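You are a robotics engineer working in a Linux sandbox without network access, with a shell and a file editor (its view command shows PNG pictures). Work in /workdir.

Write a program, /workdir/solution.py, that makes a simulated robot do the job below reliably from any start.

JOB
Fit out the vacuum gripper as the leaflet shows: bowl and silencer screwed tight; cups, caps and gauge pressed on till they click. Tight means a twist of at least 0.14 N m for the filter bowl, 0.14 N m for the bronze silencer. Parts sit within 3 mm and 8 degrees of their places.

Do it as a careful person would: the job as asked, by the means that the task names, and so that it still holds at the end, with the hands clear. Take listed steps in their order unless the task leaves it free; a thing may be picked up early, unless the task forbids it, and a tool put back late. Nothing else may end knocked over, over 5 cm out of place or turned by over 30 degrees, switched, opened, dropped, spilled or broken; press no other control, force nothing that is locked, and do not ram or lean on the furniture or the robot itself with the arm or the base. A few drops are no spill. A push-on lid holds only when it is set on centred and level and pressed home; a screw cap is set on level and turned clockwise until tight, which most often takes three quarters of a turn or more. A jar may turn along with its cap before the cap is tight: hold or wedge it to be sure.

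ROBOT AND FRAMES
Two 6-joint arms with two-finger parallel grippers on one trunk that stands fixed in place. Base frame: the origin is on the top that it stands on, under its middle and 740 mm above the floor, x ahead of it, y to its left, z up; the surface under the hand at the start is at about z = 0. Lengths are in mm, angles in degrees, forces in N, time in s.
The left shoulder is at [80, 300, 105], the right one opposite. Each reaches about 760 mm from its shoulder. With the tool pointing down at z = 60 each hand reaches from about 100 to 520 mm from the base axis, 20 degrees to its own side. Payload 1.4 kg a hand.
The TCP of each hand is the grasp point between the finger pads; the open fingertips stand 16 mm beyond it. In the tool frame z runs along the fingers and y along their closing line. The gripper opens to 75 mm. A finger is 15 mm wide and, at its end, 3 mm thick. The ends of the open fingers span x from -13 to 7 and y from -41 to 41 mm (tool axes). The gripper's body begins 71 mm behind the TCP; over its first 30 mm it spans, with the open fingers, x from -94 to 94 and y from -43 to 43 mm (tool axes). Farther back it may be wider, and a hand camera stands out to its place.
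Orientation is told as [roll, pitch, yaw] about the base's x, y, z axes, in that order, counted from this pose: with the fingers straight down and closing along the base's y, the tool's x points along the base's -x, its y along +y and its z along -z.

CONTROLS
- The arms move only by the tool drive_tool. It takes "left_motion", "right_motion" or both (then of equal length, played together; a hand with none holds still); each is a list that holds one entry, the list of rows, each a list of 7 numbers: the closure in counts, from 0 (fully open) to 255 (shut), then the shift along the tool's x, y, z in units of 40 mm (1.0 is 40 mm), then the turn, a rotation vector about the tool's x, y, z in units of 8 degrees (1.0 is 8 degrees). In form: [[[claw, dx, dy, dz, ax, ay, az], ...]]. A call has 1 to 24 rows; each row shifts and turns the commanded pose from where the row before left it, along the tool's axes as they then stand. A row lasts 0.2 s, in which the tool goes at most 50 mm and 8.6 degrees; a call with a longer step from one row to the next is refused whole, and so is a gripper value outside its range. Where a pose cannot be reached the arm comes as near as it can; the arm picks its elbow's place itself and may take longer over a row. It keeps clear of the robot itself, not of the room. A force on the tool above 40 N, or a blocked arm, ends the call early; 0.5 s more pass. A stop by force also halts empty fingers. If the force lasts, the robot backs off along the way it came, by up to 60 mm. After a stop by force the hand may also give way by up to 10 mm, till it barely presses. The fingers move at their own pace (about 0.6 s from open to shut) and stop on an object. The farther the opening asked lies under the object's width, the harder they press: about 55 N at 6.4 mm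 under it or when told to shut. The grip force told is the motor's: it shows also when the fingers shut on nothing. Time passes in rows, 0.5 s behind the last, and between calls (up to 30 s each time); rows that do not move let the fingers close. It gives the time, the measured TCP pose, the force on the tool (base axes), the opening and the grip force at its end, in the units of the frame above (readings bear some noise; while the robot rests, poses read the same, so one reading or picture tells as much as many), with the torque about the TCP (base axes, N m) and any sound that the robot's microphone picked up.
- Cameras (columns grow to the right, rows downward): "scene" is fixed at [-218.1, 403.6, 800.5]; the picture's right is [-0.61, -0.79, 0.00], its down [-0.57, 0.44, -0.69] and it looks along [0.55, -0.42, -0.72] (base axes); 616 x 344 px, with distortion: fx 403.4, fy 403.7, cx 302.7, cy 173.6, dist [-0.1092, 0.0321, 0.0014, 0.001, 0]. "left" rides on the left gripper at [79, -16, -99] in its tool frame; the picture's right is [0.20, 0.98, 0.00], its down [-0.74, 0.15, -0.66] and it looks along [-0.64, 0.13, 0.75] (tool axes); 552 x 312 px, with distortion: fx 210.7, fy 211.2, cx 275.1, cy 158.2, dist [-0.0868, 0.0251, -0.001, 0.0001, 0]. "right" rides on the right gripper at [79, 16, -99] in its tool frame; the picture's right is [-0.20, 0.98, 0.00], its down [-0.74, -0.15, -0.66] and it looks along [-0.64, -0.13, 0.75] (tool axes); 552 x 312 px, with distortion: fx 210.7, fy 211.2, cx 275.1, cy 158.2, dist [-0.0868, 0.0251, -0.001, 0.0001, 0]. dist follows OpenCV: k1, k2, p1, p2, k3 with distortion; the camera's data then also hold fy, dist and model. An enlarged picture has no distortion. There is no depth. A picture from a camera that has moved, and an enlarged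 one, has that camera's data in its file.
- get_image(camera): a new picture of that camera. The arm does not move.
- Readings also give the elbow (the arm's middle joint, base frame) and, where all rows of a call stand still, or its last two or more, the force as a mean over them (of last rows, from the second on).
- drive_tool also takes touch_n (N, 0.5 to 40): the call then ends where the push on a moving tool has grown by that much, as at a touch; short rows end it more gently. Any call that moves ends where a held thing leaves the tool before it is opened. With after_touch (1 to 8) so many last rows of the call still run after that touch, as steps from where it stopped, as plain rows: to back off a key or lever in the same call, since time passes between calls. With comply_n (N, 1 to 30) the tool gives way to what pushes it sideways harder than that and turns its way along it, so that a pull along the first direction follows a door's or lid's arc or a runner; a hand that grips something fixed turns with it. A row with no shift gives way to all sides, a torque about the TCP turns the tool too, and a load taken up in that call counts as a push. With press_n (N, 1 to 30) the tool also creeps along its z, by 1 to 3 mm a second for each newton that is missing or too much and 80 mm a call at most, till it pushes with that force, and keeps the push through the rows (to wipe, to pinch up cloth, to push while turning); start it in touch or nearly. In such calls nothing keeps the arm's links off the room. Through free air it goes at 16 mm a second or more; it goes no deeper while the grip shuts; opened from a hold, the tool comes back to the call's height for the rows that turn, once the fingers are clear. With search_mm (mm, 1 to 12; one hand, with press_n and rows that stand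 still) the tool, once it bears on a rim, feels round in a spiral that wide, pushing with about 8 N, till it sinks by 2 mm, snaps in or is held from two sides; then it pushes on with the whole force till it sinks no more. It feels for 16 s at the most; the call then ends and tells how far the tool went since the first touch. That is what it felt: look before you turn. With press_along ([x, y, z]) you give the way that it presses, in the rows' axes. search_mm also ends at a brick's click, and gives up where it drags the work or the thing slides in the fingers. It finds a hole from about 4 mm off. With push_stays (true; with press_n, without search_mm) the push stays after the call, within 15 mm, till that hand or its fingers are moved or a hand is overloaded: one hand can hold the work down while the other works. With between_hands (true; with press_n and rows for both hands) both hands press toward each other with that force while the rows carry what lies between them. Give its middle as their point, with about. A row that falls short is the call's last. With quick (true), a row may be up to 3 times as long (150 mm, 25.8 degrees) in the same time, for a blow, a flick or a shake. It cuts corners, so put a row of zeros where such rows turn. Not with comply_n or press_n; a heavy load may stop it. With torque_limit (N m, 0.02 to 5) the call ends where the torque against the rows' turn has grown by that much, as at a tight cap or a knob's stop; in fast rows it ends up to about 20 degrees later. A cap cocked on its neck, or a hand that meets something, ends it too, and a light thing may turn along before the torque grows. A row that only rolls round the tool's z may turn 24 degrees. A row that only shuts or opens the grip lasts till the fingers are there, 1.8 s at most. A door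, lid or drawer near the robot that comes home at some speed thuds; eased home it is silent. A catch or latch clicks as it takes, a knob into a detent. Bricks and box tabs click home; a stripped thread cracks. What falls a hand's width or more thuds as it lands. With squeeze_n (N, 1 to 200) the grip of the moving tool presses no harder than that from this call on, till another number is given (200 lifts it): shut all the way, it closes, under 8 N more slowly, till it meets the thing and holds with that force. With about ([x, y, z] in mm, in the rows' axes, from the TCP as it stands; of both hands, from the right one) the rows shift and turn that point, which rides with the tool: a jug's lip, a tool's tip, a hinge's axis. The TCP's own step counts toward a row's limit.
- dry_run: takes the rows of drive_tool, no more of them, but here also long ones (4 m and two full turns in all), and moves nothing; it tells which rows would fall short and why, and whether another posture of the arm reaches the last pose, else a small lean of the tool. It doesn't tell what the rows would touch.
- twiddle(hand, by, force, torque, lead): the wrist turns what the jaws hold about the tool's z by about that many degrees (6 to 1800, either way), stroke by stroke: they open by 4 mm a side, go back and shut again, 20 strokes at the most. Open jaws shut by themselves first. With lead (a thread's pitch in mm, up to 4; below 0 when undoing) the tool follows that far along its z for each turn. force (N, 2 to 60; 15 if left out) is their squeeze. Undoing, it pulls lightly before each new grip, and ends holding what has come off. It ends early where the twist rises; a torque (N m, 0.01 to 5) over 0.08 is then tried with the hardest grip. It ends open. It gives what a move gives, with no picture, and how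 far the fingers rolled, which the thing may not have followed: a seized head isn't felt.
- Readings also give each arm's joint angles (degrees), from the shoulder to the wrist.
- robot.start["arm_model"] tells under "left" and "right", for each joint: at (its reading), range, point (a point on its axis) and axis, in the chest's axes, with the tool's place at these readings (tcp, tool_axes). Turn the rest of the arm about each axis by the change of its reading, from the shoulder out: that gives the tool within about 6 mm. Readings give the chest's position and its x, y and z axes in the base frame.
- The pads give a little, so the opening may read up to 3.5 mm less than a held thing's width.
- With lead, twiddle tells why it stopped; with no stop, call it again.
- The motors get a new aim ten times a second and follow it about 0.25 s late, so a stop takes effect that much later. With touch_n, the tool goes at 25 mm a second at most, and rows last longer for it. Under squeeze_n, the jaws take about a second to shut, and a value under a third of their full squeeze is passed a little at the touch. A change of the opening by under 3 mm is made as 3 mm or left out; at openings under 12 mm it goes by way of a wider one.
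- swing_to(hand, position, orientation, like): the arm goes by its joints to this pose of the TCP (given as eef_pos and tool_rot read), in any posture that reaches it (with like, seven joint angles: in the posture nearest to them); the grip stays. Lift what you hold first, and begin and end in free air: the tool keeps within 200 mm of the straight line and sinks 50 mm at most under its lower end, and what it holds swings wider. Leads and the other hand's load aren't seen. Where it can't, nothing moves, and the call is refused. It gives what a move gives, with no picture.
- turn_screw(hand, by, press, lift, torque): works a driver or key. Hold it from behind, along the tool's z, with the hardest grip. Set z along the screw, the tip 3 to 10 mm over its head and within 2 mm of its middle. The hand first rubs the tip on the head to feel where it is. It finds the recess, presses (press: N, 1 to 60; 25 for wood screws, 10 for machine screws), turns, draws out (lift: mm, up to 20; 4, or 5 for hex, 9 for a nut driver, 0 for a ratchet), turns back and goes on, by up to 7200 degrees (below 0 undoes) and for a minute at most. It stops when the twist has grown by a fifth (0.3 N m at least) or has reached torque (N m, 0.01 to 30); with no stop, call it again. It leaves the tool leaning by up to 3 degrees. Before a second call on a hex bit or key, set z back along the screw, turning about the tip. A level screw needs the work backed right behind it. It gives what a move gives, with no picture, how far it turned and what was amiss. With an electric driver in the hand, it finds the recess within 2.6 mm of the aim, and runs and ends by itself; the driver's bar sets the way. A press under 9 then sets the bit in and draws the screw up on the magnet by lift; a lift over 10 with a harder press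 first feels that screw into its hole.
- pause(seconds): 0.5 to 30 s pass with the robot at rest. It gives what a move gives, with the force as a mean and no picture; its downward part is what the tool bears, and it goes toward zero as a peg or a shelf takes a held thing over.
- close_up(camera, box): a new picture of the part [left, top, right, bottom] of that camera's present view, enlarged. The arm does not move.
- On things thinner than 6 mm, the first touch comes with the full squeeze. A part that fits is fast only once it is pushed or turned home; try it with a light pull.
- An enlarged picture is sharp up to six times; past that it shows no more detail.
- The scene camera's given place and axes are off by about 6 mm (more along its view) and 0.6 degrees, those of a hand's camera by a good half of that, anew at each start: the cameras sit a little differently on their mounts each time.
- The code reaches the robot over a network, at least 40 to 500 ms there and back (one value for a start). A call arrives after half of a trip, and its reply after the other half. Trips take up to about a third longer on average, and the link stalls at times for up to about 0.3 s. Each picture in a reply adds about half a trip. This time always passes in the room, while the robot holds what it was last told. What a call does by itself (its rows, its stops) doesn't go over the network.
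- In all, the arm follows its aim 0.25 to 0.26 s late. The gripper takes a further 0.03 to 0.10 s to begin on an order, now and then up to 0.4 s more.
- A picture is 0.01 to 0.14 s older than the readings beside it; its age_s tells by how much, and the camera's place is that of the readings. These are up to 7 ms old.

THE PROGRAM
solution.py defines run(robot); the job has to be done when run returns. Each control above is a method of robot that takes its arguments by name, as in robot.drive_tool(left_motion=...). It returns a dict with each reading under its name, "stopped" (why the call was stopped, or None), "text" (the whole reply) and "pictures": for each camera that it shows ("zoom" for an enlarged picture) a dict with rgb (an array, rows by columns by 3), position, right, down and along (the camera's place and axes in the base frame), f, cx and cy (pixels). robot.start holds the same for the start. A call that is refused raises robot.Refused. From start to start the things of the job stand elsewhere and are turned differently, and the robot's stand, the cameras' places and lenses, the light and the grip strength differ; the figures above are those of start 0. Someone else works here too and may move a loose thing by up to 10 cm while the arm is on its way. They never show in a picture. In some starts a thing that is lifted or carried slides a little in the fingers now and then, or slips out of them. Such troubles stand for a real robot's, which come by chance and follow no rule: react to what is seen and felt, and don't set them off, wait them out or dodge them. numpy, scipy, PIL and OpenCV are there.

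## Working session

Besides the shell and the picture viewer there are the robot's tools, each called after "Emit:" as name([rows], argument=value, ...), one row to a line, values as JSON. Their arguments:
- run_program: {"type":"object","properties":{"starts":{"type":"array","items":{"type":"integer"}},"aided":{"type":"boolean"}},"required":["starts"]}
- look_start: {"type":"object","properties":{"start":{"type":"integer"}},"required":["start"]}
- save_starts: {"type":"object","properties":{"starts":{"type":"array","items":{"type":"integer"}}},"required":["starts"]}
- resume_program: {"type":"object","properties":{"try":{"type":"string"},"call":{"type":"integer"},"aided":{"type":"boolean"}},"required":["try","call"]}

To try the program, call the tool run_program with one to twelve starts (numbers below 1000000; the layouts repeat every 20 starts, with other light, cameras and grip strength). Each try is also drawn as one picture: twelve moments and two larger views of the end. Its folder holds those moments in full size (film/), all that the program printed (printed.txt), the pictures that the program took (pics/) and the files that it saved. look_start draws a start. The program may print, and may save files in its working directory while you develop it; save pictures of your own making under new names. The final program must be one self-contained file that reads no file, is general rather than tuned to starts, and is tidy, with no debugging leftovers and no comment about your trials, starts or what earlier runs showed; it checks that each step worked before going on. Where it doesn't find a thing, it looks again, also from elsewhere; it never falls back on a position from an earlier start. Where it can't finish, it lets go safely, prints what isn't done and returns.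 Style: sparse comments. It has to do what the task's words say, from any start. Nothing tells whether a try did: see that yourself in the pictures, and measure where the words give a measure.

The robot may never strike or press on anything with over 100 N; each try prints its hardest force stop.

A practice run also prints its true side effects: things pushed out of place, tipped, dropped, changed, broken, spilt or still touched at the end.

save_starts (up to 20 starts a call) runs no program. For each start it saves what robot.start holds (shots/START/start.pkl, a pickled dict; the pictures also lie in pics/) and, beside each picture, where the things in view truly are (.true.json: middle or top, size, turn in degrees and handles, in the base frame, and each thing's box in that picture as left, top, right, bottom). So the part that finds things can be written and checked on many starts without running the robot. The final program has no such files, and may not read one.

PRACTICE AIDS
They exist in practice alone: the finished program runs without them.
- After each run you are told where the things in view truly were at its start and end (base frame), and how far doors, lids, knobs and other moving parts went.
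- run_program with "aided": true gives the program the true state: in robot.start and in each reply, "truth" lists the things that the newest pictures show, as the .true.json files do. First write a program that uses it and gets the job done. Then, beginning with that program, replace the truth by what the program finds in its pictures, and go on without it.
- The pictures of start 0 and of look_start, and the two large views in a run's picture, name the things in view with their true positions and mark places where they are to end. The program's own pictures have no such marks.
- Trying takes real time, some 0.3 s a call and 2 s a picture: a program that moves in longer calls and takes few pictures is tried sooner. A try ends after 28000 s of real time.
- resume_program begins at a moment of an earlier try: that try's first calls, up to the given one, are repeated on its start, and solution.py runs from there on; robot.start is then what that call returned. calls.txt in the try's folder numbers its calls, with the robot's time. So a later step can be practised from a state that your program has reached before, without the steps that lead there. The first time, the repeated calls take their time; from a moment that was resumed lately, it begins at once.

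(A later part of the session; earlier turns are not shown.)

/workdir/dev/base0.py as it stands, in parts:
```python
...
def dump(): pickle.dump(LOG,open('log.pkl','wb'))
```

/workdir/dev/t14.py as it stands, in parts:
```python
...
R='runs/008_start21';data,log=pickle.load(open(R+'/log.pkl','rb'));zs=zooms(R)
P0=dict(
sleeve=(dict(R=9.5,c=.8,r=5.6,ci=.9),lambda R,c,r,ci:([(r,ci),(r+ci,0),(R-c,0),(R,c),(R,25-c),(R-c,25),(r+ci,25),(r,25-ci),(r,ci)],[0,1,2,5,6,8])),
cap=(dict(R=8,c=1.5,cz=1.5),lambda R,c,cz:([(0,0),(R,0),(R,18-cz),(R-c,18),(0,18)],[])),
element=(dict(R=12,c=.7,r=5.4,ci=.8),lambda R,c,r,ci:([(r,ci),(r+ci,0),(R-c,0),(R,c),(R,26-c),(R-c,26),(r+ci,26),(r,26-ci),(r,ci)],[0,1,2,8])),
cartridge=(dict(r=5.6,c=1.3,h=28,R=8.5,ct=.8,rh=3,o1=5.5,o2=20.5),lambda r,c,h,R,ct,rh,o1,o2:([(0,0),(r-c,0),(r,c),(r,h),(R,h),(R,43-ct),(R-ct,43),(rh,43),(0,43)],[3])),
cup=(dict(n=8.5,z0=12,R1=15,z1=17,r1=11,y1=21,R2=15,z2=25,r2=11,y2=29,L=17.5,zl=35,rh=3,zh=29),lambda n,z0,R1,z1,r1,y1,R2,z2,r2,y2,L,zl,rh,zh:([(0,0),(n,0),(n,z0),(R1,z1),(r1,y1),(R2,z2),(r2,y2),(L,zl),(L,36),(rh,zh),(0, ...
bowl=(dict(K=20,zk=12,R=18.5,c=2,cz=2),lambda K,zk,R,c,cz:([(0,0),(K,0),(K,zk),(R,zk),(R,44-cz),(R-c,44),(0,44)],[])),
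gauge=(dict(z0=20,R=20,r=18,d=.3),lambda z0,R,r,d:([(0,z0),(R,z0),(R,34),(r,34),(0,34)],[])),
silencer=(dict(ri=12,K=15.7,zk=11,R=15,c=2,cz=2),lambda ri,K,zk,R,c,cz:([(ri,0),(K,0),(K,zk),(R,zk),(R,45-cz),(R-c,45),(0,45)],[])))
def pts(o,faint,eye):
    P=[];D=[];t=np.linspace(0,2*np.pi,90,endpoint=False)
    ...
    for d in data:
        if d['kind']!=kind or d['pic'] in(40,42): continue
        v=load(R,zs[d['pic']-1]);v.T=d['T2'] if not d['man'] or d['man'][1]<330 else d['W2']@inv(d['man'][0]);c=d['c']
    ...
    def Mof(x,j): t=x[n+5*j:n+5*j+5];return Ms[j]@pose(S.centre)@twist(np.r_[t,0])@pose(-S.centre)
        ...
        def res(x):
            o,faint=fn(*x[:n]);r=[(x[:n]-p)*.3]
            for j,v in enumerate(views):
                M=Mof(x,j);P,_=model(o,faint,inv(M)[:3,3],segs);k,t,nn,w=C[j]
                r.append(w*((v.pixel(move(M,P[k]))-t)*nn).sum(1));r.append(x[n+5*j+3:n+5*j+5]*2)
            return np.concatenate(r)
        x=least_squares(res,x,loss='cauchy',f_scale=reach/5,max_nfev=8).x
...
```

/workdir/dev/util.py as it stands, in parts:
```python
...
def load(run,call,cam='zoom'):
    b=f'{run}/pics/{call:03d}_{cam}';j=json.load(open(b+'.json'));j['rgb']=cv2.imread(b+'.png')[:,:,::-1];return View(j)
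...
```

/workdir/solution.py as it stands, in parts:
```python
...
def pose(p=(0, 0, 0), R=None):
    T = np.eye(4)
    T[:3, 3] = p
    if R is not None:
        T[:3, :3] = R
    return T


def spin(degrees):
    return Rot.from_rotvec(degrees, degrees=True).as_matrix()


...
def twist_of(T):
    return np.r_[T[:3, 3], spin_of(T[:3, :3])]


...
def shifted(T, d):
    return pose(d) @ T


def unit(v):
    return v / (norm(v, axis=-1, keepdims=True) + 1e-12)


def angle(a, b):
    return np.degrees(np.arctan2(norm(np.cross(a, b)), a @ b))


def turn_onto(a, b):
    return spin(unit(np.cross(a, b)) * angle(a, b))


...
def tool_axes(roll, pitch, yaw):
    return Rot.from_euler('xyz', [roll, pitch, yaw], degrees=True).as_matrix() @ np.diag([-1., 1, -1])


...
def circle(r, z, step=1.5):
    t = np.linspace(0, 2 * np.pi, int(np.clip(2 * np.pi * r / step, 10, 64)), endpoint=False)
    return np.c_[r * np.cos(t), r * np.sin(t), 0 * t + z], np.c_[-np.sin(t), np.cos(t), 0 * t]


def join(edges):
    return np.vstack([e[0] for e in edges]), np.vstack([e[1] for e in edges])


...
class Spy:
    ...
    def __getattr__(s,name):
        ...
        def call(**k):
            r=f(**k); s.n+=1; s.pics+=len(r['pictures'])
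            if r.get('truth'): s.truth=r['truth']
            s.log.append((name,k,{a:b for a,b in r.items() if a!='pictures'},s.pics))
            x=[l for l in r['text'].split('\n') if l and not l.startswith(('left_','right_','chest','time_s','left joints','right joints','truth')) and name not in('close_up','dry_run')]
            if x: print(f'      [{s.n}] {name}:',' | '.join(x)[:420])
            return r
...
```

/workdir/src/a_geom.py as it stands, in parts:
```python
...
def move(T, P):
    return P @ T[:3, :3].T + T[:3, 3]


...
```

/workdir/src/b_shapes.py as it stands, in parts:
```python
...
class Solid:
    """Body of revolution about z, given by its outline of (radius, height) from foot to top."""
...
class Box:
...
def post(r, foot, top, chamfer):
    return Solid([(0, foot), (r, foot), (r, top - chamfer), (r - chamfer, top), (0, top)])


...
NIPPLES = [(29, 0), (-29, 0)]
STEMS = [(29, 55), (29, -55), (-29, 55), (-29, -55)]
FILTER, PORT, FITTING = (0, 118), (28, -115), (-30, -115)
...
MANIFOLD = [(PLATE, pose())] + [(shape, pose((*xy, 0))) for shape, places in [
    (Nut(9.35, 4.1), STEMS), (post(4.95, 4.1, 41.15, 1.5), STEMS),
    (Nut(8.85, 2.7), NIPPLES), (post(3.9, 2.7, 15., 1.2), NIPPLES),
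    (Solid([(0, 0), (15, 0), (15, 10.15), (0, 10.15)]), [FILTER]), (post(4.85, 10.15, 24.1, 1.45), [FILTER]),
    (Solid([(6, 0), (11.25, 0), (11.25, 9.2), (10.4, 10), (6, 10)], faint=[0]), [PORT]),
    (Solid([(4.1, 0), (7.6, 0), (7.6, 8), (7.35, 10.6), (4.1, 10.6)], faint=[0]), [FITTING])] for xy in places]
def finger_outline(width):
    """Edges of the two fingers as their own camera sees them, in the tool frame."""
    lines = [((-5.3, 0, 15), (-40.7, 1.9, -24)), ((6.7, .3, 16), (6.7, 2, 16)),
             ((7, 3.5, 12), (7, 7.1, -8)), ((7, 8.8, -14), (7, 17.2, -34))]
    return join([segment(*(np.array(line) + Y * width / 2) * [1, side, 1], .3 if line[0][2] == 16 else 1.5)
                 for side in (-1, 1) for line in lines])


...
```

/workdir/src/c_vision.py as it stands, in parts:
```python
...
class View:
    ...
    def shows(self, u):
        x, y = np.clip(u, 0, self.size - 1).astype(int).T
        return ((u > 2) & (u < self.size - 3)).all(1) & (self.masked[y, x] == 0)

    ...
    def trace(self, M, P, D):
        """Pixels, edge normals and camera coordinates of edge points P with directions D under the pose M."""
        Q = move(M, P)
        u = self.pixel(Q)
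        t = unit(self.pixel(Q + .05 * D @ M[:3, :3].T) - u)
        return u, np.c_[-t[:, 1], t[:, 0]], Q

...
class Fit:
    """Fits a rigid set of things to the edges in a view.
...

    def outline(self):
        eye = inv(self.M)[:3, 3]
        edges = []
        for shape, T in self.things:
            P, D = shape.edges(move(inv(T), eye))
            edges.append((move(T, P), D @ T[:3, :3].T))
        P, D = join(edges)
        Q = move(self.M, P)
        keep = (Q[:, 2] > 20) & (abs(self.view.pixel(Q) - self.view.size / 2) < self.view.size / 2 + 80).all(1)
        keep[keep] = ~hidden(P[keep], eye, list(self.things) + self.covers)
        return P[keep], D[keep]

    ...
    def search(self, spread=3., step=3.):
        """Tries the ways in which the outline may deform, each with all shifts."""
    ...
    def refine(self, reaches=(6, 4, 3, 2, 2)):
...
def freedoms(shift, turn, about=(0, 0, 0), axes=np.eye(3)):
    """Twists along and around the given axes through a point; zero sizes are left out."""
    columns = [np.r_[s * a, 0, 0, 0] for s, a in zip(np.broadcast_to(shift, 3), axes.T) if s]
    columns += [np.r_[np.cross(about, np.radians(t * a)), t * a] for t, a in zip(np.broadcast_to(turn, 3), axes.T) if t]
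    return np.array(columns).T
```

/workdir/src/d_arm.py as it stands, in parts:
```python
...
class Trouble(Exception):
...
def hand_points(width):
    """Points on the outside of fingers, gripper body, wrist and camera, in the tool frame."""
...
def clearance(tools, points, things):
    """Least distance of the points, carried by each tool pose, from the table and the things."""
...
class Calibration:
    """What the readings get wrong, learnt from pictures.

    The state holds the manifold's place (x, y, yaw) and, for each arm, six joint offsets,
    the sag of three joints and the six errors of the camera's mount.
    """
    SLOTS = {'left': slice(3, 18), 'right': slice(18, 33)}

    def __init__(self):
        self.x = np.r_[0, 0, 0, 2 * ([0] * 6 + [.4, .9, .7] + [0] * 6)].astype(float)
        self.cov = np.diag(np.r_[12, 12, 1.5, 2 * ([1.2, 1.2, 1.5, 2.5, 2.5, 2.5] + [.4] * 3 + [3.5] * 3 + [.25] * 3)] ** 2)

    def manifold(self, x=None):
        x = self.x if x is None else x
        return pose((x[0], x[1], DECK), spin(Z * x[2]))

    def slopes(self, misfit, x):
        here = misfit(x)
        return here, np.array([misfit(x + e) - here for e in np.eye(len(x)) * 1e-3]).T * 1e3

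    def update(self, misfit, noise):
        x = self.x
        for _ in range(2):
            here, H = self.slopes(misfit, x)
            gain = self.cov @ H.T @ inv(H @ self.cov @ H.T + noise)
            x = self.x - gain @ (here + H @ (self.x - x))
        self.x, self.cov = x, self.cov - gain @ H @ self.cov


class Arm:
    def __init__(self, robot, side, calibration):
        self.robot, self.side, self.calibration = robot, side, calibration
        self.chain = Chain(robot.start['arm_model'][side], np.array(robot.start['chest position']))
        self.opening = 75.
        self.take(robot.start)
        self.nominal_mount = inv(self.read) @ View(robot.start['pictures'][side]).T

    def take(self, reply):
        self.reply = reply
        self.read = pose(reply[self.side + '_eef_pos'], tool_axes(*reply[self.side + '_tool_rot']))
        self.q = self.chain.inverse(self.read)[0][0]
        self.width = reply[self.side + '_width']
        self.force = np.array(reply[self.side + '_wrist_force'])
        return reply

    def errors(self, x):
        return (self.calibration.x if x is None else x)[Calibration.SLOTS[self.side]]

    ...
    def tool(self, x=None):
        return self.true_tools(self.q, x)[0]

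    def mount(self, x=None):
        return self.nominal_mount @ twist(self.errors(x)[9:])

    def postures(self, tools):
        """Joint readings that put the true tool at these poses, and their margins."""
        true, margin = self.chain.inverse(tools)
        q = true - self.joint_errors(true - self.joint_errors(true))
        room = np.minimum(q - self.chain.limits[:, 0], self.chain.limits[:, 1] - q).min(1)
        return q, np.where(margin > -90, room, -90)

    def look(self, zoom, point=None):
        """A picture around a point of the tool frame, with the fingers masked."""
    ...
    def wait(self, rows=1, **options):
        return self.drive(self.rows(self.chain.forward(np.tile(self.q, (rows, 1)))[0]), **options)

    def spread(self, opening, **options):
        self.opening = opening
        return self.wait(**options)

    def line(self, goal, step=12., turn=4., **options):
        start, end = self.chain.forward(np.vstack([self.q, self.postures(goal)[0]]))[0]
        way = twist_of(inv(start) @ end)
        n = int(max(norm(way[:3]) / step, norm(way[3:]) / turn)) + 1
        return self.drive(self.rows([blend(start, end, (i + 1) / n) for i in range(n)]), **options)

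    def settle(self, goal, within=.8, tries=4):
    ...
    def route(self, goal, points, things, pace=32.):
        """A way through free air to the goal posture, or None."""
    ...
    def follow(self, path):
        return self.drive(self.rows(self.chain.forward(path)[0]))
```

View /workdir/pics/a.png

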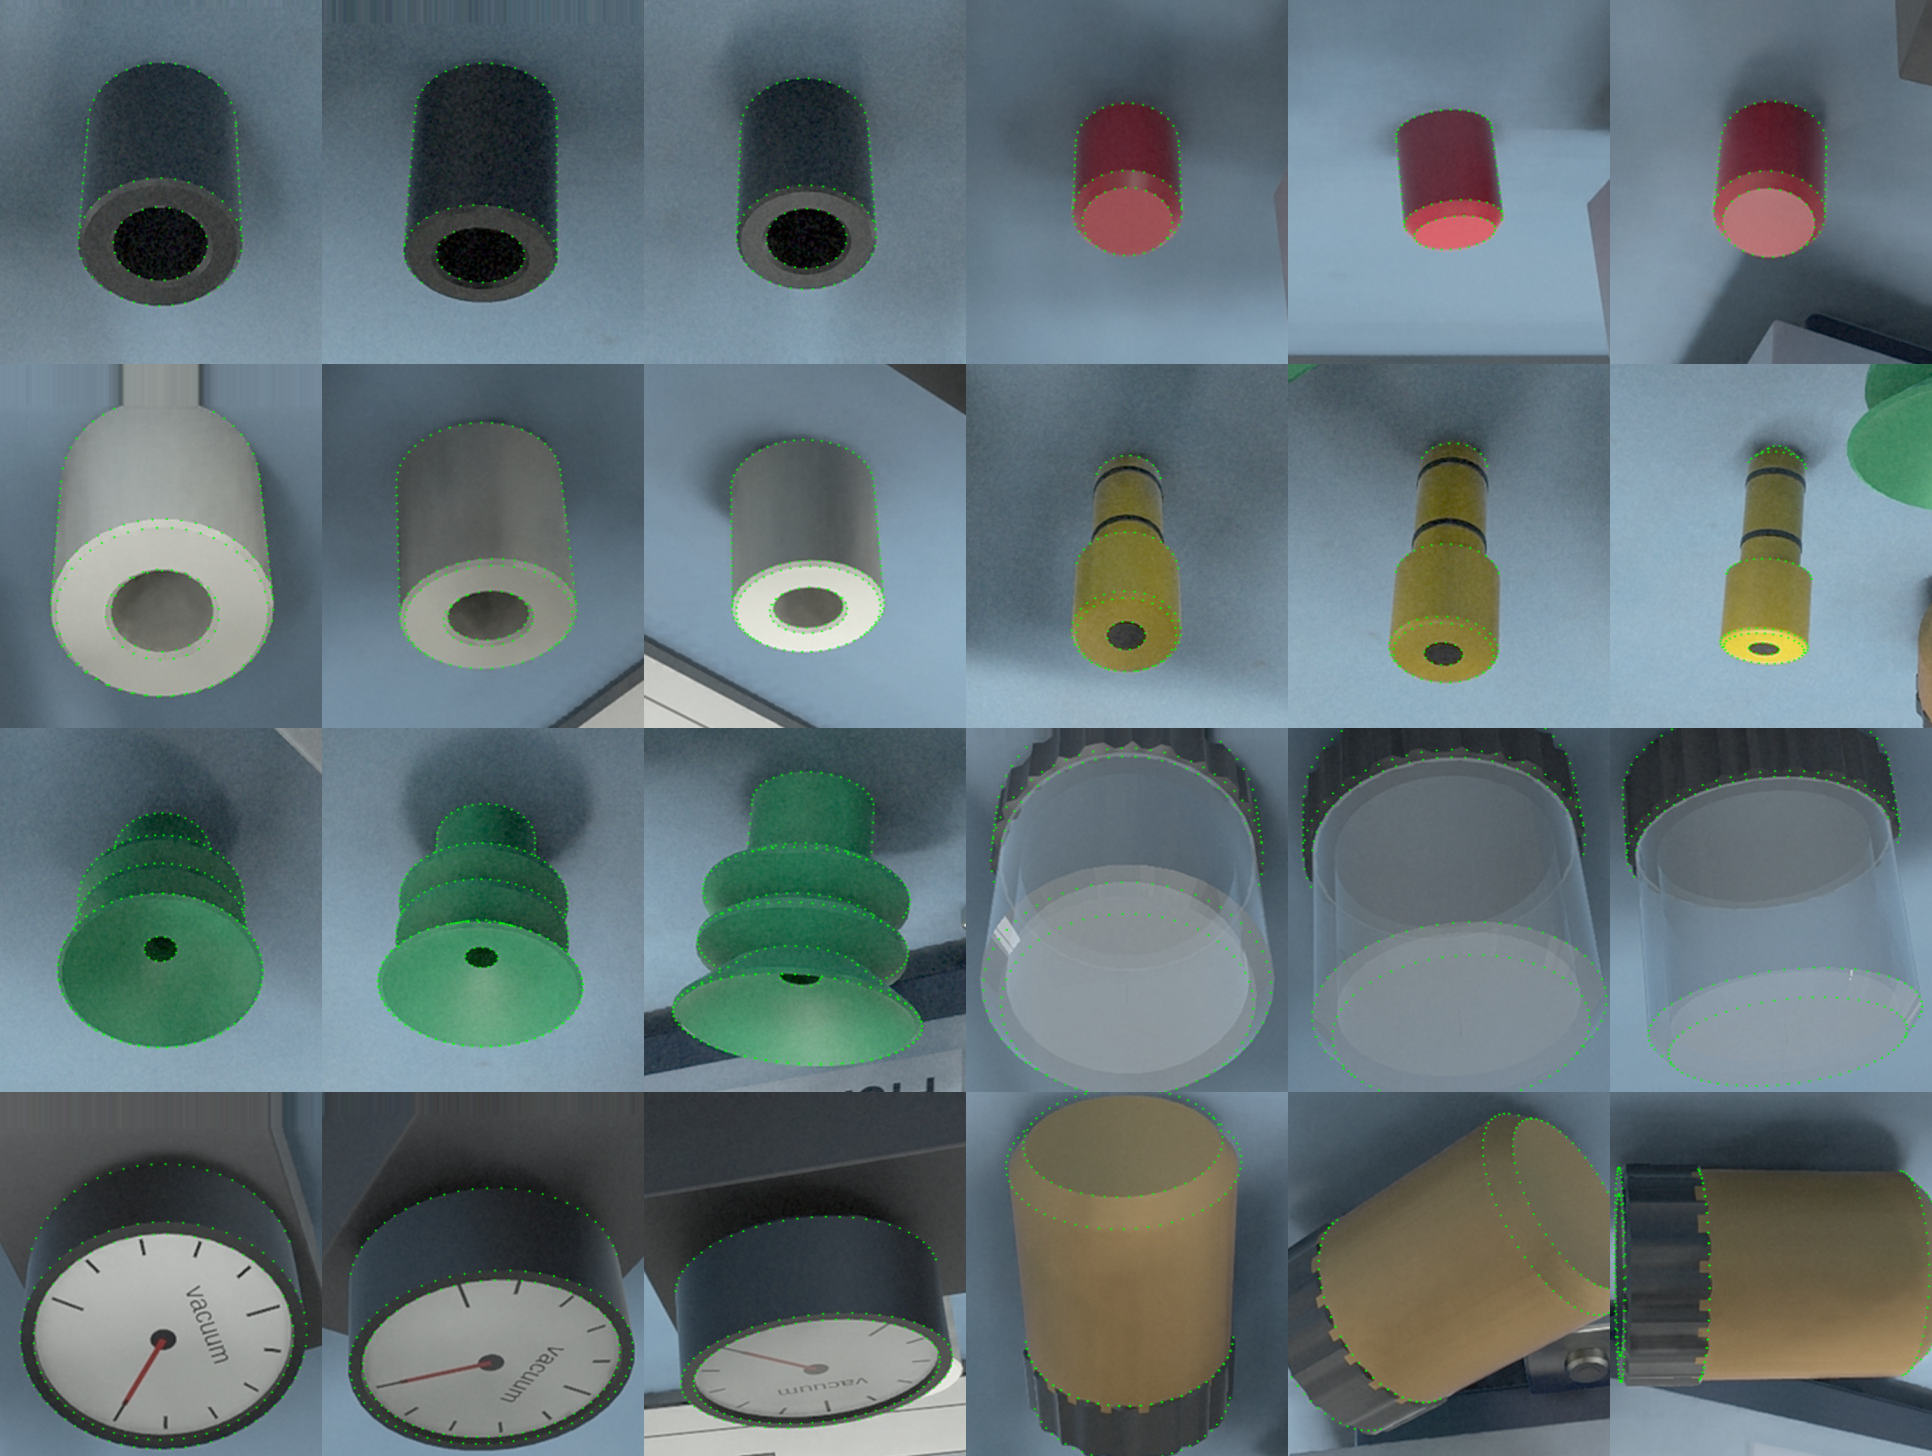

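```bash
cd /workdir && python3 - <<'EOF'
s=open('dev/t14.py').read()
a=s.index('P0=dict(');b=s.index('def pts')
s=s[:a]+'''P0=dict(
sleeve=(dict(R=9.45,c=.7,r=5.45,ci=.7,H=25.4),lambda R,c,r,ci,H:([(r,ci),(r+ci,0),(R-c,0),(R,c),(R,H-c),(R-c,H),(r+ci,H),(r,H-ci),(r,ci)],[0,1,2,5,6,8])),
cap=(dict(R=7.9,c=1.45,cz=2.1,H=18),lambda R,c,cz,H:([(0,0),(R,0),(R,H-cz),(R-c,H),(0,H)],[])),
element=(dict(R=12,c=.65,r=5.45,ci=.65,H=26),lambda R,c,r,ci,H:([(r,ci),(r+ci,0),(R-c,0),(R,c),(R,H-c),(R-c,H),(r+ci,H),(r,H-ci),(r,ci)],[0,1,2,8])),
cartridge=(dict(r=5.7,c=1.3,cz=1.5,h=28,R=8.5,ct=.75,rh=3,H=43),lambda r,c,cz,h,R,ct,rh,H:([(0,0),(r-c,0),(r,cz),(r,h),(R,h),(R,H-ct),(R-ct,H),(rh,H),(0,H)],[2,3])),
cup=(dict(n=9.4,R1=15.4,z1=16,z2=24.5,L=17.6,rh=2.9,zh=29,H=36),lambda n,R1,z1,z2,L,rh,zh,H:([(0,0),(n,0),(n,12),(R1,z1),(10,20.3),(R1,z2),(10,28.5),(L,H),(rh,zh),(0,zh)],[2,4,6])),
bowl=(dict(K=20.3,zk=11.5,R=19.2,c=2.6,cz=3,H=44),lambda K,zk,R,c,cz,H:([(0,0),(K,0),(K,zk),(R,zk),(R,H-cz),(R-c,H),(0,H)],[2])),
gauge=(dict(z0=19.2,R=19.9,r=18),lambda z0,R,r:([(0,z0),(R,z0),(R,34),(r,34),(0,34)],[])),
silencer=(dict(ri=11.8,K=15.8,zk=11.2,R=15.2,c=2.5,cz=3,H=45),lambda ri,K,zk,R,c,cz,H:([(ri,0),(K,0),(K,zk),(R,zk),(R,H-cz),(R-c,H),(0,H)],[2])))
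'''+s[b:]
s=s.replace("            return np.concatenate(r)","""            if kind!='silencer':
                F=np.array([(v.T@Mof(x,j))[:3,3]-Ws[j][:3,3] for j,v in enumerate(views)]);r.append((F-F.mean(0)*[1,1,0]).ravel()*.4)
            else:
                F=np.array([move(v.T@Mof(x,j),S.centre)-move(Ws[j],S.centre) for j,v in enumerate(views)]);r.append((F-F.mean(0)*[1,1,0]).ravel()*.4)
            return np.concatenate(r)""").replace("(x[:n]-p)*.3","(x[:n]-p)*.1").replace("in(40,42)","in(40,42,76)").replace("x[n+5*j+3:n+5*j+5]*2","x[n+5*j+3:n+5*j+5]*(2 if kind!='silencer' else np.array([2,.05]))")
open('dev/t14.py','w').write(s)
EOF
python3 dev/t14.py sleeve cap element cartridge cup bowl gauge silencer
```

```text
sleeve {'R': 9.47, 'c': 0.79, 'r': 5.43, 'ci': 0.74, 'H': 25.49} rms 0.1
    [-3.25  7.4   0.04] axis [ 0.01 -0.26 -0.  ]
    [-3.62  7.78 -0.25] axis [ 0.08 -0.09 -0.  ]
    [-3.61  7.82  0.19] axis [-0.11 -0.15 -0.  ]
    [-4.01  7.63  0.03] axis [-0.   -0.26 -0.  ]
cap {'R': 7.91, 'c': 1.43, 'cz': 2.11, 'H': 18.1} rms 0.1
    [2.49 7.52 1.07] axis [-0.06 -0.04 -0.  ]
    [ 2.48  7.25 -0.26] axis [ 0.23  0.12 -0.  ]
    [ 1.42  7.38 -1.2 ] axis [ 0.66 -0.06 -0.  ]
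    [1.86 6.53 0.6 ] axis [ 0.17 -0.1  -0.  ]
element {'R': 11.95, 'c': 0.63, 'r': 5.46, 'ci': 0.62, 'H': 26.0} rms 0.11
    [ 2.74 10.39 -0.37] axis [ 0.44  0.17 -0.  ]
    [ 2.44  9.6  -0.19] axis [ 0.29  0.2  -0.  ]
    [ 2.1   7.65 -0.22] axis [ 0.4   0.09 -0.  ]
    [ 1.9   7.97 -1.66] axis [ 0.48  0.14 -0.  ]
    [ 2.32  8.37 -0.77] axis [ 0.4   0.23 -0.  ]
cartridge {'r': 6.12, 'c': 0.88, 'cz': 1.5, 'h': 29.9, 'R': 8.44, 'ct': 0.71, 'rh': 2.96, 'H': 45.07} rms 0.15
    [-1.    1.37  2.02] axis [ 0.54  0.6  -0.01]
    [-0.02  1.62  1.18] axis [ 0.51  0.64 -0.01]
    [-0.38  3.15 -0.11] axis [ 0.26  0.44 -0.  ]
    [ 0.14  1.69 -0.64] axis [ 0.72 -0.2  -0.  ]
cup {'n': 9.47, 'R1': 15.48, 'z1': 16.16, 'z2': 24.7, 'L': 17.76, 'rh': 2.89, 'zh': 29.22, 'H': 36.22} rms 0.14
    [-1.93  3.39 -0.42] axis [-0.06  0.   -0.  ]
    [-1.75  3.37 -0.11] axis [ 0.12  0.02 -0.  ]
    [-2.05  4.    0.58] axis [ 0.34  0.07 -0.  ]
    [-1.86  3.67  0.29] axis [ 0.01  0.27 -0.  ]
    [-2.38  4.16  0.52] axis [ 0.06 -0.04 -0.  ]
    [-2.18  4.02  0.14] axis [ 0.23 -0.01 -0.  ]
bowl {'K': 20.68, 'zk': 11.26, 'R': 19.36, 'c': 2.56, 'cz': 3.01, 'H': 43.42} rms 0.15
    [ 5.66  7.12 -0.15] axis [ 0.42  0.54 -0.  ]
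    [4.16 5.99 0.37] axis [ 0.59  0.35 -0.  ]
    [ 5.3   5.6  -1.91] axis [ 0.48  0.58 -0.  ]
    [5.13 6.67 1.03] axis [ 0.06 -0.07 -0.  ]
    [ 4.69  6.03 -0.43] axis [ 0.71  0.22 -0.  ]
gauge {'z0': 19.01, 'R': 19.88, 'r': 18.06} rms 0.12
    [ 4.28  6.49 -0.83] axis [ 0.6   0.18 -0.  ]
    [ 4.71  7.12 -2.39] axis [ 1.32 -0.71 -0.02]
    [ 3.83  6.82 -2.95] axis [ 1.69  0.24 -0.03]
    [ 2.97  6.55 -2.03] axis [ 0.59  0.18 -0.  ]
    [ 3.16  6.53 -1.23] axis [ 0.58  0.03 -0.  ]
    [3.65 6.46 1.3 ] axis [ 0.09  0.16 -0.  ]
silencer {'ri': 11.69, 'K': 15.52, 'zk': 11.19, 'R': 15.53, 'c': 2.55, 'cz': 2.99, 'H': 44.89} rms 0.2
    [0.69 3.93 0.1 ] axis [8.34 6.9  0.2 ]
    [0.48 4.22 0.31] axis [8.28 6.85 0.16]
    [0.88 3.43 1.46] axis [8.47 6.98 0.23]
    [-1.33  2.3   2.03] axis [6.75 5.74 1.77]
    [-0.21  4.72  0.16] axis [ 8.56  7.04 -0.54]
    [-0.25  4.4  -0.74] axis [ 8.24  6.82 -0.69]
```

```bash
cd /workdir && python3 - <<'EOF'
import json
for s in (1,):
    j=json.load(open(f'shots/{s}/pics/000_scene.true.json'))
    t=j['things'] if isinstance(j,dict) else j
    for x in t: print({k:v for k,v in x.items() if k!='box'})
EOF
tail -5 runs/008_start21/calls.txt | cut -c1-200
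```

```text
{'name': 'spacer sleeve', 'centre': [233.0, 211.0, 13.0], 'size': [19.0, 19.0, 25.0], 'yaw': 140.0, 'tilt': 0, 'foot_top_z': [0.0, 25.0]}
{'name': 'spacer sleeve', 'centre': [182.0, 367.0, 13.0], 'size': [19.0, 19.0, 25.0], 'yaw': -157.0, 'tilt': 0, 'foot_top_z': [0.0, 25.0]}
{'name': 'spacer sleeve', 'centre': [437.0, 208.0, 13.0], 'size': [19.0, 19.0, 25.0], 'yaw': 122.0, 'tilt': 0, 'foot_top_z': [0.0, 25.0]}
{'name': 'spacer sleeve', 'centre': [283.0, 347.0, 13.0], 'size': [19.0, 19.0, 25.0], 'yaw': 105.0, 'tilt': 0, 'foot_top_z': [0.0, 25.0]}
{'name': 'filter element', 'centre': [460.0, -208.0, 13.0], 'size': [24.0, 24.0, 26.0], 'yaw': -16.0, 'tilt': 0, 'foot_top_z': [0.0, 26.0]}
{'name': 'ejector cartridge', 'centre': [156.0, -20.0, 22.0], 'size': [17.0, 17.0, 43.0], 'yaw': 21.0, 'tilt': 0, 'foot_top_z': [0.0, 43.0]}
{'name': 'suction cup', 'centre': [114.0, 137.0, 18.0], 'size': [35.0, 35.0, 36.0], 'yaw': -69.0, 'tilt': 0, 'foot_top_z': [0.0, 36.0]}
{'name': 'suction cup', 'centre': [231.0, 125.0, 18.0], 'size': [35.0, 35.0, 36.0], 'yaw': -64.0, 'tilt': 0, 'foot_top_z': [0.0, 36.0]}
{'name': 'suction cup', 'centre': [154.0, 48.0, 18.0], 'size': [35.0, 35.0, 36.0], 'yaw': -55.0, 'tilt': 0, 'foot_top_z': [0.0, 36.0]}
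{'name': 'suction cup', 'centre': [420.0, 398.0, 18.0], 'size': [35.0, 35.0, 36.0], 'yaw': 128.0, 'tilt': 0, 'foot_top_z': [0.0, 36.0]}
{'name': 'blanking cap', 'centre': [216.0, -213.0, 9.0], 'size': [16.0, 16.0, 18.0], 'yaw': 96.0, 'tilt': 0, 'foot_top_z': [0.0, 18.0]}
{'name': 'blanking cap', 'centre': [399.0, -114.0, 9.0], 'size': [16.0, 16.0, 18.0], 'yaw': -21.0, 'tilt': 0, 'foot_top_z': [0.0, 18.0]}
{'name': 'filter bowl', 'centre': [348.0, -344.0, 22.0], 'size': [41.0, 41.0, 44.0], 'yaw': -116.0, 'tilt': 0, 'foot_top_z': [0.0, 44.0]}
{'name': 'bronze silencer', 'centre': [235.0, -59.0, 16.0], 'size': [32.0, 32.0, 45.0], 'yaw': 123.0, 'tilt': 90, 'foot_top_z': [0.0, 32.0]}
{'name': 'vacuum gauge', 'centre': [389.0, -232.0, 38.0], 'size': [40.0, 40.0, 34.0], 'yaw': -81.0, 'tilt': 0, 'foot_top_z': [21.0, 55.0]}
{'name': 'parts stand', 'centre': [385.0, -207.0, 17.0], 'size': [100.0, 44.0, 34.0], 'yaw': -81.0, 'tilt': 0, 'foot_top_z': [0.0, 34.0]}
205 234.1 s drive_tool
206 234.2 s close_up
207 234.8 s close_up
208 235.2 s dry_run
209 240.6 s drive_tool
```

```bash
cd /workdir && cat >> src/b_shapes.py <<'EOF'


def tube(bore, r, height):
    c = .72
    return Solid([(bore, c), (bore + c, 0), (r - c, 0), (r, c), (r, height - c), (r - c, height), (bore + c, height),
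                  (bore, height - c), (bore, c)], faint=[0, 1, 2, 5, 6, 8])


class Kind:
    """A kind of part. Its foot meets the manifold at the height `entry` and is home at `seat`;
    the fingertips reach `grip` below its top."""

    def __init__(self, name, shape, places, entry, seat, grip, squeeze, push=0, lead=0):
        self.name, self.shape, self.places, self.entry, self.seat = name, shape, places, entry, seat
        self.grip, self.squeeze, self.push, self.lead = grip, squeeze, push, lead
        self.width = 2 * shape.radius
        t = np.arange(8) * np.pi / 4
        self.points = np.array([(r * np.cos(a), r * np.sin(a), z) for a in t
                                for r, z in shape.outline[shape.outline[:, 0] > 3]])


CAP = Kind('cap', Solid([(0, 0), (7.9, 0), (7.9, 15.95), (6.5, 18.05), (0, 18.05)]), NIPPLES, 15, 2.7, 11, 40, push=22)
ELEMENT = Kind('filter element', tube(5.45, 11.97, 26), [FILTER], 24.1, 10.15, 14, 30)
BOWL = Kind('filter bowl', Solid([(0, 0), (20.6, 0), (20.6, 11.3), (19.35, 11.3), (19.35, 40.5), (16.8, 43.5), (0, 43.5)],
                                 faint=[2]), [FILTER], 10, 0, 20, 30, lead=2)
CARTRIDGE = Kind('cartridge', Solid([(0, 0), (4.5, 0), (5.7, 1.5), (5.7, 28), (8.5, 28), (8.5, 42.3), (7.8, 43), (3, 43), (0, 43)],
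                                    faint=[2, 3]), [PORT], 10, -18, 13, 30)
SILENCER = Kind('silencer', Solid([(11.7, 0), (15.7, 0), (15.7, 11.2), (15.4, 11.2), (15.4, 42), (12.9, 45), (0, 45)],
                                  faint=[2]), [PORT], 10, 0, 20, 30, lead=2)
GAUGE = Kind('gauge', Solid([(0, 0), (4, 0), (4, 13), (7, 13), (7, 19), (19.9, 19), (19.9, 34), (18.05, 34), (0, 34)],
                            faint=[2, 3, 4]), [FITTING], 10.6, -2.4, 14, 40, push=25)
SLEEVE = Kind('sleeve', tube(5.45, 9.47, 25.5), STEMS, 41.15, 4.1, 14, 30)
CUP = Kind('cup', Solid([(0, 0), (9.45, 0), (9.45, 12), (15.45, 16.1), (10, 20.3), (15.45, 24.65), (10, 28.5), (17.72, 36.15),
                         (2.9, 29.15), (0, 29.15)], faint=[2, 4, 6]), STEMS, 41.15, 29.6, 23, 40, push=22)
KINDS = [CAP, ELEMENT, BOWL, CARTRIDGE, SILENCER, GAUGE, SLEEVE, CUP]
EOF
cat > src/e_job.py <<'EOF'
# ---------------------------------------------------------------- the work

PARKED = np.array([-45, -5, 88, 72, 90, 0.])
ROBOT = [(post(42, 0, 200, 1), pose((60, y, 0))) for y in (-300, 300)] + [(post(45, 0, 600, 1), pose())]


class Part:
    def __init__(self, kind, T):
        self.kind, self.T = kind, T
        self.fitted = False

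    @property
    def centre(self):
        return move(self.T, self.kind.shape.centre)


class Fingers:
    centre, bound = Z * 0, 0

    def __init__(self, width):
        self.width = width

    def edges(self, eye):
        return finger_outline(self.width)

    def holds(self, P):
        return np.zeros(P.shape[:-1], bool)


class Bench:
    def __init__(self, robot):
        self.robot = robot
        self.calibration = Calibration()
        self.arms = [Arm(robot, side, self.calibration) for side in ('left', 'right')]
        self.loose, self.fitted, self.fixtures = [], [], []

    def assembly(self):
        return MANIFOLD + [(part.kind.shape, part.T) for part in self.fitted]

    def obstacles(self, but=None):
        W = self.calibration.manifold()
        return (ROBOT + self.fixtures + [(shape, W @ T) for shape, T in self.assembly()]
                + [(part.kind.shape, part.T) for part in self.loose if part is not but])

    def hand(self, arm):
        if arm.held is None:
            return hand_points(arm.opening)
        return np.vstack([hand_points(arm.width), move(arm.hold, arm.held.kind.points)])

    def travel(self, arm, goal):
        path = arm.route(goal, self.hand(arm), self.obstacles())
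        if path is None:
            raise Trouble('no free way')
        if not arm.follow(path):
            raise Trouble('stopped on the way')

    def park(self, arm):
        if abs(arm.q - PARKED).max() > 8:
            self.travel(arm, PARKED)

    def go(self, arm, tool):
        for other in self.arms:
            if other is not arm:
                self.park(other)
        self.travel(arm, arm.postures(tool)[0][0])

    # ------------------------------------------------------------ seeing with a hand camera

    def sight_fingers(self, arm):
        view = arm.look(2, Z * 2.)
        view.masked[:] = 0
        fit = Fit(view, [(Fingers(arm.width), pose())], inv(arm.mount()), freedoms(3.5, .25, arm.mount()[:3, 3]))
        if fit.search().refine().share > .6:
            N = freedoms(.4, .1)
            self.calibration.update(lambda x: twist_of(arm.mount(x) @ fit.M), N @ N.T + 4 * fit.spread())

    def sight_manifold(self, arm, zoom=1.4, point=None):
        """Takes a picture and returns it with the manifold's pose in the camera's frame, or with None."""
        known = self.calibration
        view = arm.look(zoom, point)
        M = inv(view.T) @ known.manifold()
        covers = [(part.kind.shape, inv(known.manifold()) @ part.T) for part in self.loose]
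        if arm.held:
            covers.append((arm.held.kind.shape, inv(known.manifold()) @ arm.tool() @ arm.hold))

        def misfit(x, M):
            return twist_of(inv(M) @ inv(arm.tool(x) @ arm.mount(x)) @ known.manifold(x))

        H, N = known.slopes(lambda x: misfit(x, M), known.x)[1], freedoms(1.5, .3, inv(M)[:3, 3])
        fit = Fit(view, self.assembly(), M, np.linalg.cholesky(H @ known.cov @ H.T + N @ N.T), covers).search().refine()
        self.note('manifold', view, fit)
        if fit.share < .5 or fit.count < 150:
            return view, None
        N = freedoms(.5, .12, inv(fit.M)[:3, 3])
        known.update(lambda x: misfit(x, fit.M), N @ N.T + 9 * fit.spread())
        return view, fit.M

    def sight_loose(self, arm, part, zoom, spread):
        shape = part.kind.shape
        view = arm.look(zoom, move(inv(arm.tool()), part.centre))
        covers = [(s, inv(part.T) @ T) for s, T in self.obstacles(part)]
        free = freedoms([spread, spread, 2], .5, shape.centre, part.T[:3, :3].T)
        fit = Fit(view, [(shape, pose())], inv(view.T) @ part.T, free, covers).search().refine((8, 6, 4, 3, 2, 2))
        self.note('loose', view, fit)
        if fit.share < .5:
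            return False
        part.T = shifted(part.T, move(view.T @ fit.M, shape.centre) - part.centre)
        return True

    def sight_held(self, arm):
        shape = arm.held.kind.shape
        view = arm.look(np.clip(110 / shape.bound / 1.6, 2.4, 4.5), move(arm.hold, shape.centre))
        free = freedoms([1.5, .8, 2], [1, 3, 0], move(inv(arm.hold), Z * 8.), arm.hold[:3, :3].T)
        fit = Fit(view, [(shape, pose())], inv(arm.mount()) @ arm.hold, free).search().refine((8, 6, 4, 3, 2, 2))
        self.note('held', view, fit)
        if fit.share < .45:
            return False
        arm.hold = arm.mount() @ fit.M
        return True

    def learn_arm(self, arm):
        W = self.calibration.manifold()
        side = np.sign(arm.chain.base[1])
        target = move(W, Y * 50 * side)
        for k, (roll, lean) in enumerate([(0, 15), (-60 * side, 10), (50 * side, 10)]):
            R = tool_axes(0, -lean, arm.heading(target) + roll)
            self.go(arm, pose(target + R @ unit(arm.mount()[:3, 3]) * 110, R))
            if k == 0:
                self.sight_fingers(arm)
            self.sight_manifold(arm)

    # ------------------------------------------------------------ planning

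    def rate(self, arm, tools, rises, points, things):
        """A cost for each tool pose, low where it and the way up from it are roomy and well in reach."""
        cost = np.zeros(len(tools))
        for rise in rises:
            raised = pose(Z * rise) @ tools
            room = clearance(raised, points, things)
            q, margin = arm.postures(raised)
            cost = np.maximum(cost, 40 / np.maximum(room - 1.5, .01) + 30 / np.maximum(margin - 1, .01))
        return cost + abs(q[:, 5]) / 100

    def turns(self, arm, T, hold):
        """Tool poses that put a thing held at `hold` at T, turned about its axis."""
        tools = np.array([T @ pose(R=spin(Z * turn)) @ inv(hold) for turn in range(0, 360, 10)])
        return tools

    def upright_hold(self, kind, lean):
        """The pose of a standing part in a tool that leans about its closing line."""
        R = tool_axes(0, -lean, 0).T
        return pose((0, 0, 16 - kind.grip / 2) - R @ Z * (kind.shape.height - kind.grip / 2), R)

    def pick(self, arm, part, tool):
        kind = part.kind
        hold = inv(tool) @ part.T
        arm.opening = min(75, kind.width + 20)
        self.go(arm, shifted(tool, Z * (kind.grip + 18)))
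        if not self.sight_loose(arm, part, 2.2, 7):
            raise Trouble('part is not where it was')
        arm.settle(shifted(part.T @ inv(hold), Z * (kind.grip + 8)), 1.5)
        if not arm.line(part.T @ inv(hold), 6):
            raise Trouble('stopped over the part')
        self.sight_loose(arm, part, 3, 1.5)
        arm.settle(part.T @ inv(hold))
        arm.hold = inv(arm.tool()) @ part.T
        arm.spread(0, squeeze_n=kind.squeeze)
        print('   grip', arm.width, arm.reply[arm.side + '_grip_force'], twist_of(inv(hold) @ arm.hold))
        arm.held = part
        self.loose.remove(part)
        arm.rise(30, 8)
        before = arm.hold
        self.sight_held(arm)
        print('   held', arm.width, twist_of(inv(before) @ arm.hold))

    def aim(self, arm, place, height, within=.6):
        """Brings the held part's foot over its place; returns the manifold's pose as this arm sees it."""
        for _ in range(4):
            view, M = self.sight_manifold(arm, 1.5)
            W = self.calibration.manifold() if M is None else arm.tool() @ arm.mount() @ M
            now = inv(W) @ arm.tool() @ arm.hold
            error, lean = now[:3, 3] - (*place, height), angle(now[:3, 2], Z)
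            print('   aim', error, round(lean, 1))
            if M is not None and norm(error[:2]) < within and abs(error[2]) < 1.5 and lean < 1:
                break
            arm.settle(W @ pose((*place, height), turn_onto(now[:3, 2], Z) @ now[:3, :3]) @ inv(arm.hold), .5)
        return W
EOF
python3 - <<'EOF'
import re
s=open('/workdir/src/c_vision.py').read()
s=s.replace('''    def outline(self):
        eye''','''    def spread(self):
        return self.freedom @ inv(self.information) @ self.freedom.T

    def outline(self):
        eye''')
open('/workdir/src/c_vision.py','w').write(s)
s=open('/workdir/src/d_arm.py').read()
s=s.replace('''        self.opening = 75.
''','''        self.opening, self.held, self.hold = 75., None, None
''').replace('''    def errors(self, x):''','''    def heading(self, point):
        return np.degrees(np.arctan2(*(point - self.chain.base)[1::-1]))

    def errors(self, x):''')
open('/workdir/src/d_arm.py','w').write(s)
EOF
cat > dev/head.py <<'EOF'
import pickle, time, traceback, os, glob
np.set_printoptions(suppress=True,linewidth=200,precision=1)
class Spy:
    def __init__(s,r): s.r=r; s.start=r.start; s.Refused=r.Refused; s.log=[]; s.n=0; s.truth=r.start.get('truth'); s.t=0
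    def __getattr__(s,name):
        f=getattr(s.r,name)
        def call(**k):
            r=f(**k); s.n+=1; s.t=r.get('time_s',s.t)
            if r.get('truth'): s.truth=r['truth']
            s.log.append((name,k,{a:b for a,b in r.items() if a not in('pictures','truth')}))
            x=[l for l in r['text'].split('\n') if l and not l.startswith(('left_','right_','chest','time_s','left joints','right joints','truth')) and name not in('close_up','dry_run')]
            if x: print(f'      [{s.n}] {name}:',' | '.join(x)[:520])
            return r
        return call
def note(self,what,view,fit):
    n=self.robot.n
    print(f'      [{n}] {what} {fit.share:.2f} {fit.count}',fit.freedom@fit.x if VERBOSE else '') if VERBOSE or fit.share<.6 else 0
    im=(255*(view.rgb[:,:,::-1]/255)**.7).astype(np.uint8);im=cv2.resize(im,None,fx=1.5,fy=1.5,interpolation=cv2.INTER_CUBIC)
    u,_,_=view.trace(fit.M,*fit.outline())
    for x,y in u[view.shows(u)]: cv2.circle(im,(int((x+.5)*12-4),int((y+.5)*12-4)),5,(255,0,255),-1,cv2.LINE_AA,3)
    cv2.putText(im,f'{n} {what} {fit.share:.2f} {fit.count}',(3,16),0,.55,(0,255,255),2);cv2.imwrite(f'n{n:04d}_{what}.jpg',im)
    self.robot.log.append(('note',dict(n=n,what=what,T=view.T,M=fit.M,share=fit.share,count=fit.count,width=[a.width for a in self.arms]),{}))
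Bench.note=note
VERBOSE=True
NAMES={'blanking cap':CAP,'filter element':ELEMENT,'filter bowl':BOWL,'ejector cartridge':CARTRIDGE,'bronze silencer':SILENCER,'vacuum gauge':GAUGE,'spacer sleeve':SLEEVE,'suction cup':CUP}
def save(b,tag):
    P=lambda p:(KINDS.index(p.kind),p.T)
    pickle.dump(dict(n=b.robot.n,x=b.calibration.x,cov=b.calibration.cov,loose=[P(p) for p in b.loose],fitted=[P(p) for p in b.fitted],fix=[(s.centre-s.half,s.centre+s.half,T) for s,T in b.fixtures],
      arms=[(a.opening,a.held and P(a.held),a.hold,a.reply_now(),a.nominal_mount) for a in b.arms],start={k:v for k,v in b.robot.start.items() if k!='truth'}),open(f'state_{tag}.pkl','wb'))
    print('saved',tag,'at call',b.robot.n,'t',b.robot.t)
Arm.reply_now=lambda a:{k:v for k,v in a.reply.items() if k not in('pictures','truth')}
def restore(robot,path):
    d=pickle.load(open('/workdir/runs/'+path,'rb'));robot.start=d['start'];robot.n=d['n'];b=Bench(robot);b.calibration.x,b.calibration.cov=d['x'],d['cov']
    P=lambda p:Part(KINDS[p[0]],p[1])
    b.loose=[P(p) for p in d['loose']];b.fitted=[P(p) for p in d['fitted']];b.fixtures=[(Box(l,h),T) for l,h,T in d['fix']]
    for a,(o,h,H,r,m) in zip(b.arms,d['arms']): a.opening,a.held,a.hold=o,h and P(h),H;a.take(r)
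    return b
def from_truth(robot):
    b=Bench(robot);b.calibration.x[:3]=(333,50,1);truth=robot.start['truth'];truth=truth['things'] if isinstance(truth,dict) else truth
    for t in truth:
        c=np.array(t['centre'])
        if 'stand' in t['name']: b.fixtures.append((Box((-50,-22,0),(50,22,34)),pose((c[0],c[1],0),spin(Z*t['yaw']))))
        elif t['name'] in NAMES:
            k=NAMES[t['name']]
            b.loose.append(Part(k,pose((c[0],c[1],t['foot_top_z'][0])) if not t['tilt'] else pose(c,spin(Z*t['yaw'])@spin(X*90))@pose(-k.shape.centre)))
    b.fixtures.append((Box((0,-210,0),(10,210,320)),pose((502,-62,0),spin(Z*3)@spin(Y*30))))
    return b
def run(robot):
    robot=Spy(robot)
    try: main(robot)
    except Exception: traceback.print_exc(file=__import__('sys').stdout)
    pickle.dump(robot.log,open('log.pkl','wb'))
def nearest(b,kind,xy): return min([p for p in b.loose if p.kind is kind],key=lambda p:norm(p.centre[:2]-xy))
def fetch(b,arm,part,place,lean=0):
    k=part.kind;hold=b.upright_hold(k,lean);tools=b.turns(arm,part.T,hold)
    c=b.rate(arm,tools,(0,k.grip+20),hand_points(min(75,k.width+20)),b.obstacles(part));print(k.name,'pick cost',c.min().round(1))
    b.pick(arm,part,tools[c.argmin()]);return carry(b,arm,place)
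def carry(b,arm,place):
    k=arm.held.kind;top=max([k.entry]+[p.T[2,3]+p.kind.shape.height for p in b.fitted if norm(p.T[:2,3]-place)<5])
    W=b.calibration.manifold();tools=b.turns(arm,W@pose((*place,k.seat)),arm.hold)
    c=b.rate(arm,tools,(0,top-k.seat+12),hand_points(k.width+10),b.obstacles());print('  place cost',c.min().round(1))
    b.go(arm,shifted(tools[c.argmin()],Z*(top-k.seat+12)))
    return b.aim(arm,place,top+3)
def state(arm,W,place,tag=''):
    now=inv(W)@arm.tool()@arm.hold;print('   ',tag,'foot',now[:3,3]-(*place,0),'lean',np.degrees(now[:2,2]),'F',arm.force,'tq',np.array(arm.reply[arm.side+'_torque'])*100,'w',arm.width,'t',arm.reply['time_s'])
    return now
def check(b,arm,place):
    b.sight_held(arm);v,M=b.sight_manifold(arm,1.5);W=arm.tool()@arm.mount()@M;state(arm,W,place,'seen');return W
def leave(b,arm,W,place,z=None):
    p=arm.held;k=p.kind;arm.spread(k.width+10,squeeze_n=200);arm.held=None;p.T=pose((*place,k.seat if z is None else z));state(arm,W,place,'open')
    arm.rise(k.grip+8,8);v,M=b.sight_manifold(arm,1.5)
    v=arm.look(3.5,move(arm.mount()@M@p.T,k.shape.centre));f=Fit(v,[(k.shape,pose())],M@p.T,freedoms([.7,.7,3],[1,1,0]),[(s,inv(p.T)@T) for s,T in b.assembly()]).search().refine();b.note('fitted',v,f)
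    print('   result',twist_of(inv(M)@f.M)-(*place,0,0,0,0));p.T[2,3]=(inv(M)@f.M)[2,3];b.fitted.append(p)
EOF
cat > dev/x3.py <<'EOF'
def main(robot):
    b=from_truth(robot);L,R=b.arms
    for a in b.arms: b.learn_arm(a)
    save(b,'cal')
    place=NIPPLES[1];W=fetch(b,R,nearest(b,CAP,(216,-213)),place);save(b,'cap1')
    for i in range(9):
        R.line(shifted(R.tool(),-Z*2.5),3);state(R,W,place)
        if R.force[2]>28: break
    W=check(b,R,place)
    R.line(shifted(R.tool(),Z*2.5),3);state(R,W,place)
    leave(b,R,W,place)
    place=NIPPLES[0];W=fetch(b,R,nearest(b,CAP,(399,-114)),place);save(b,'cap2')
    R.wait(2,press_n=22,search_mm=4);state(R,W,place)
    W=check(b,R,place);leave(b,R,W,place);save(b,'caps')
EOF
cat > mk.sh <<'EOF'
#!/bin/bash
cd /workdir; cat src/[a-z]_*.py dev/head.py dev/$1.py > solution.py; python3 -m py_compile solution.py && echo built
EOF
chmod +x mk.sh; ./mk.sh x3
```

```text
built
```

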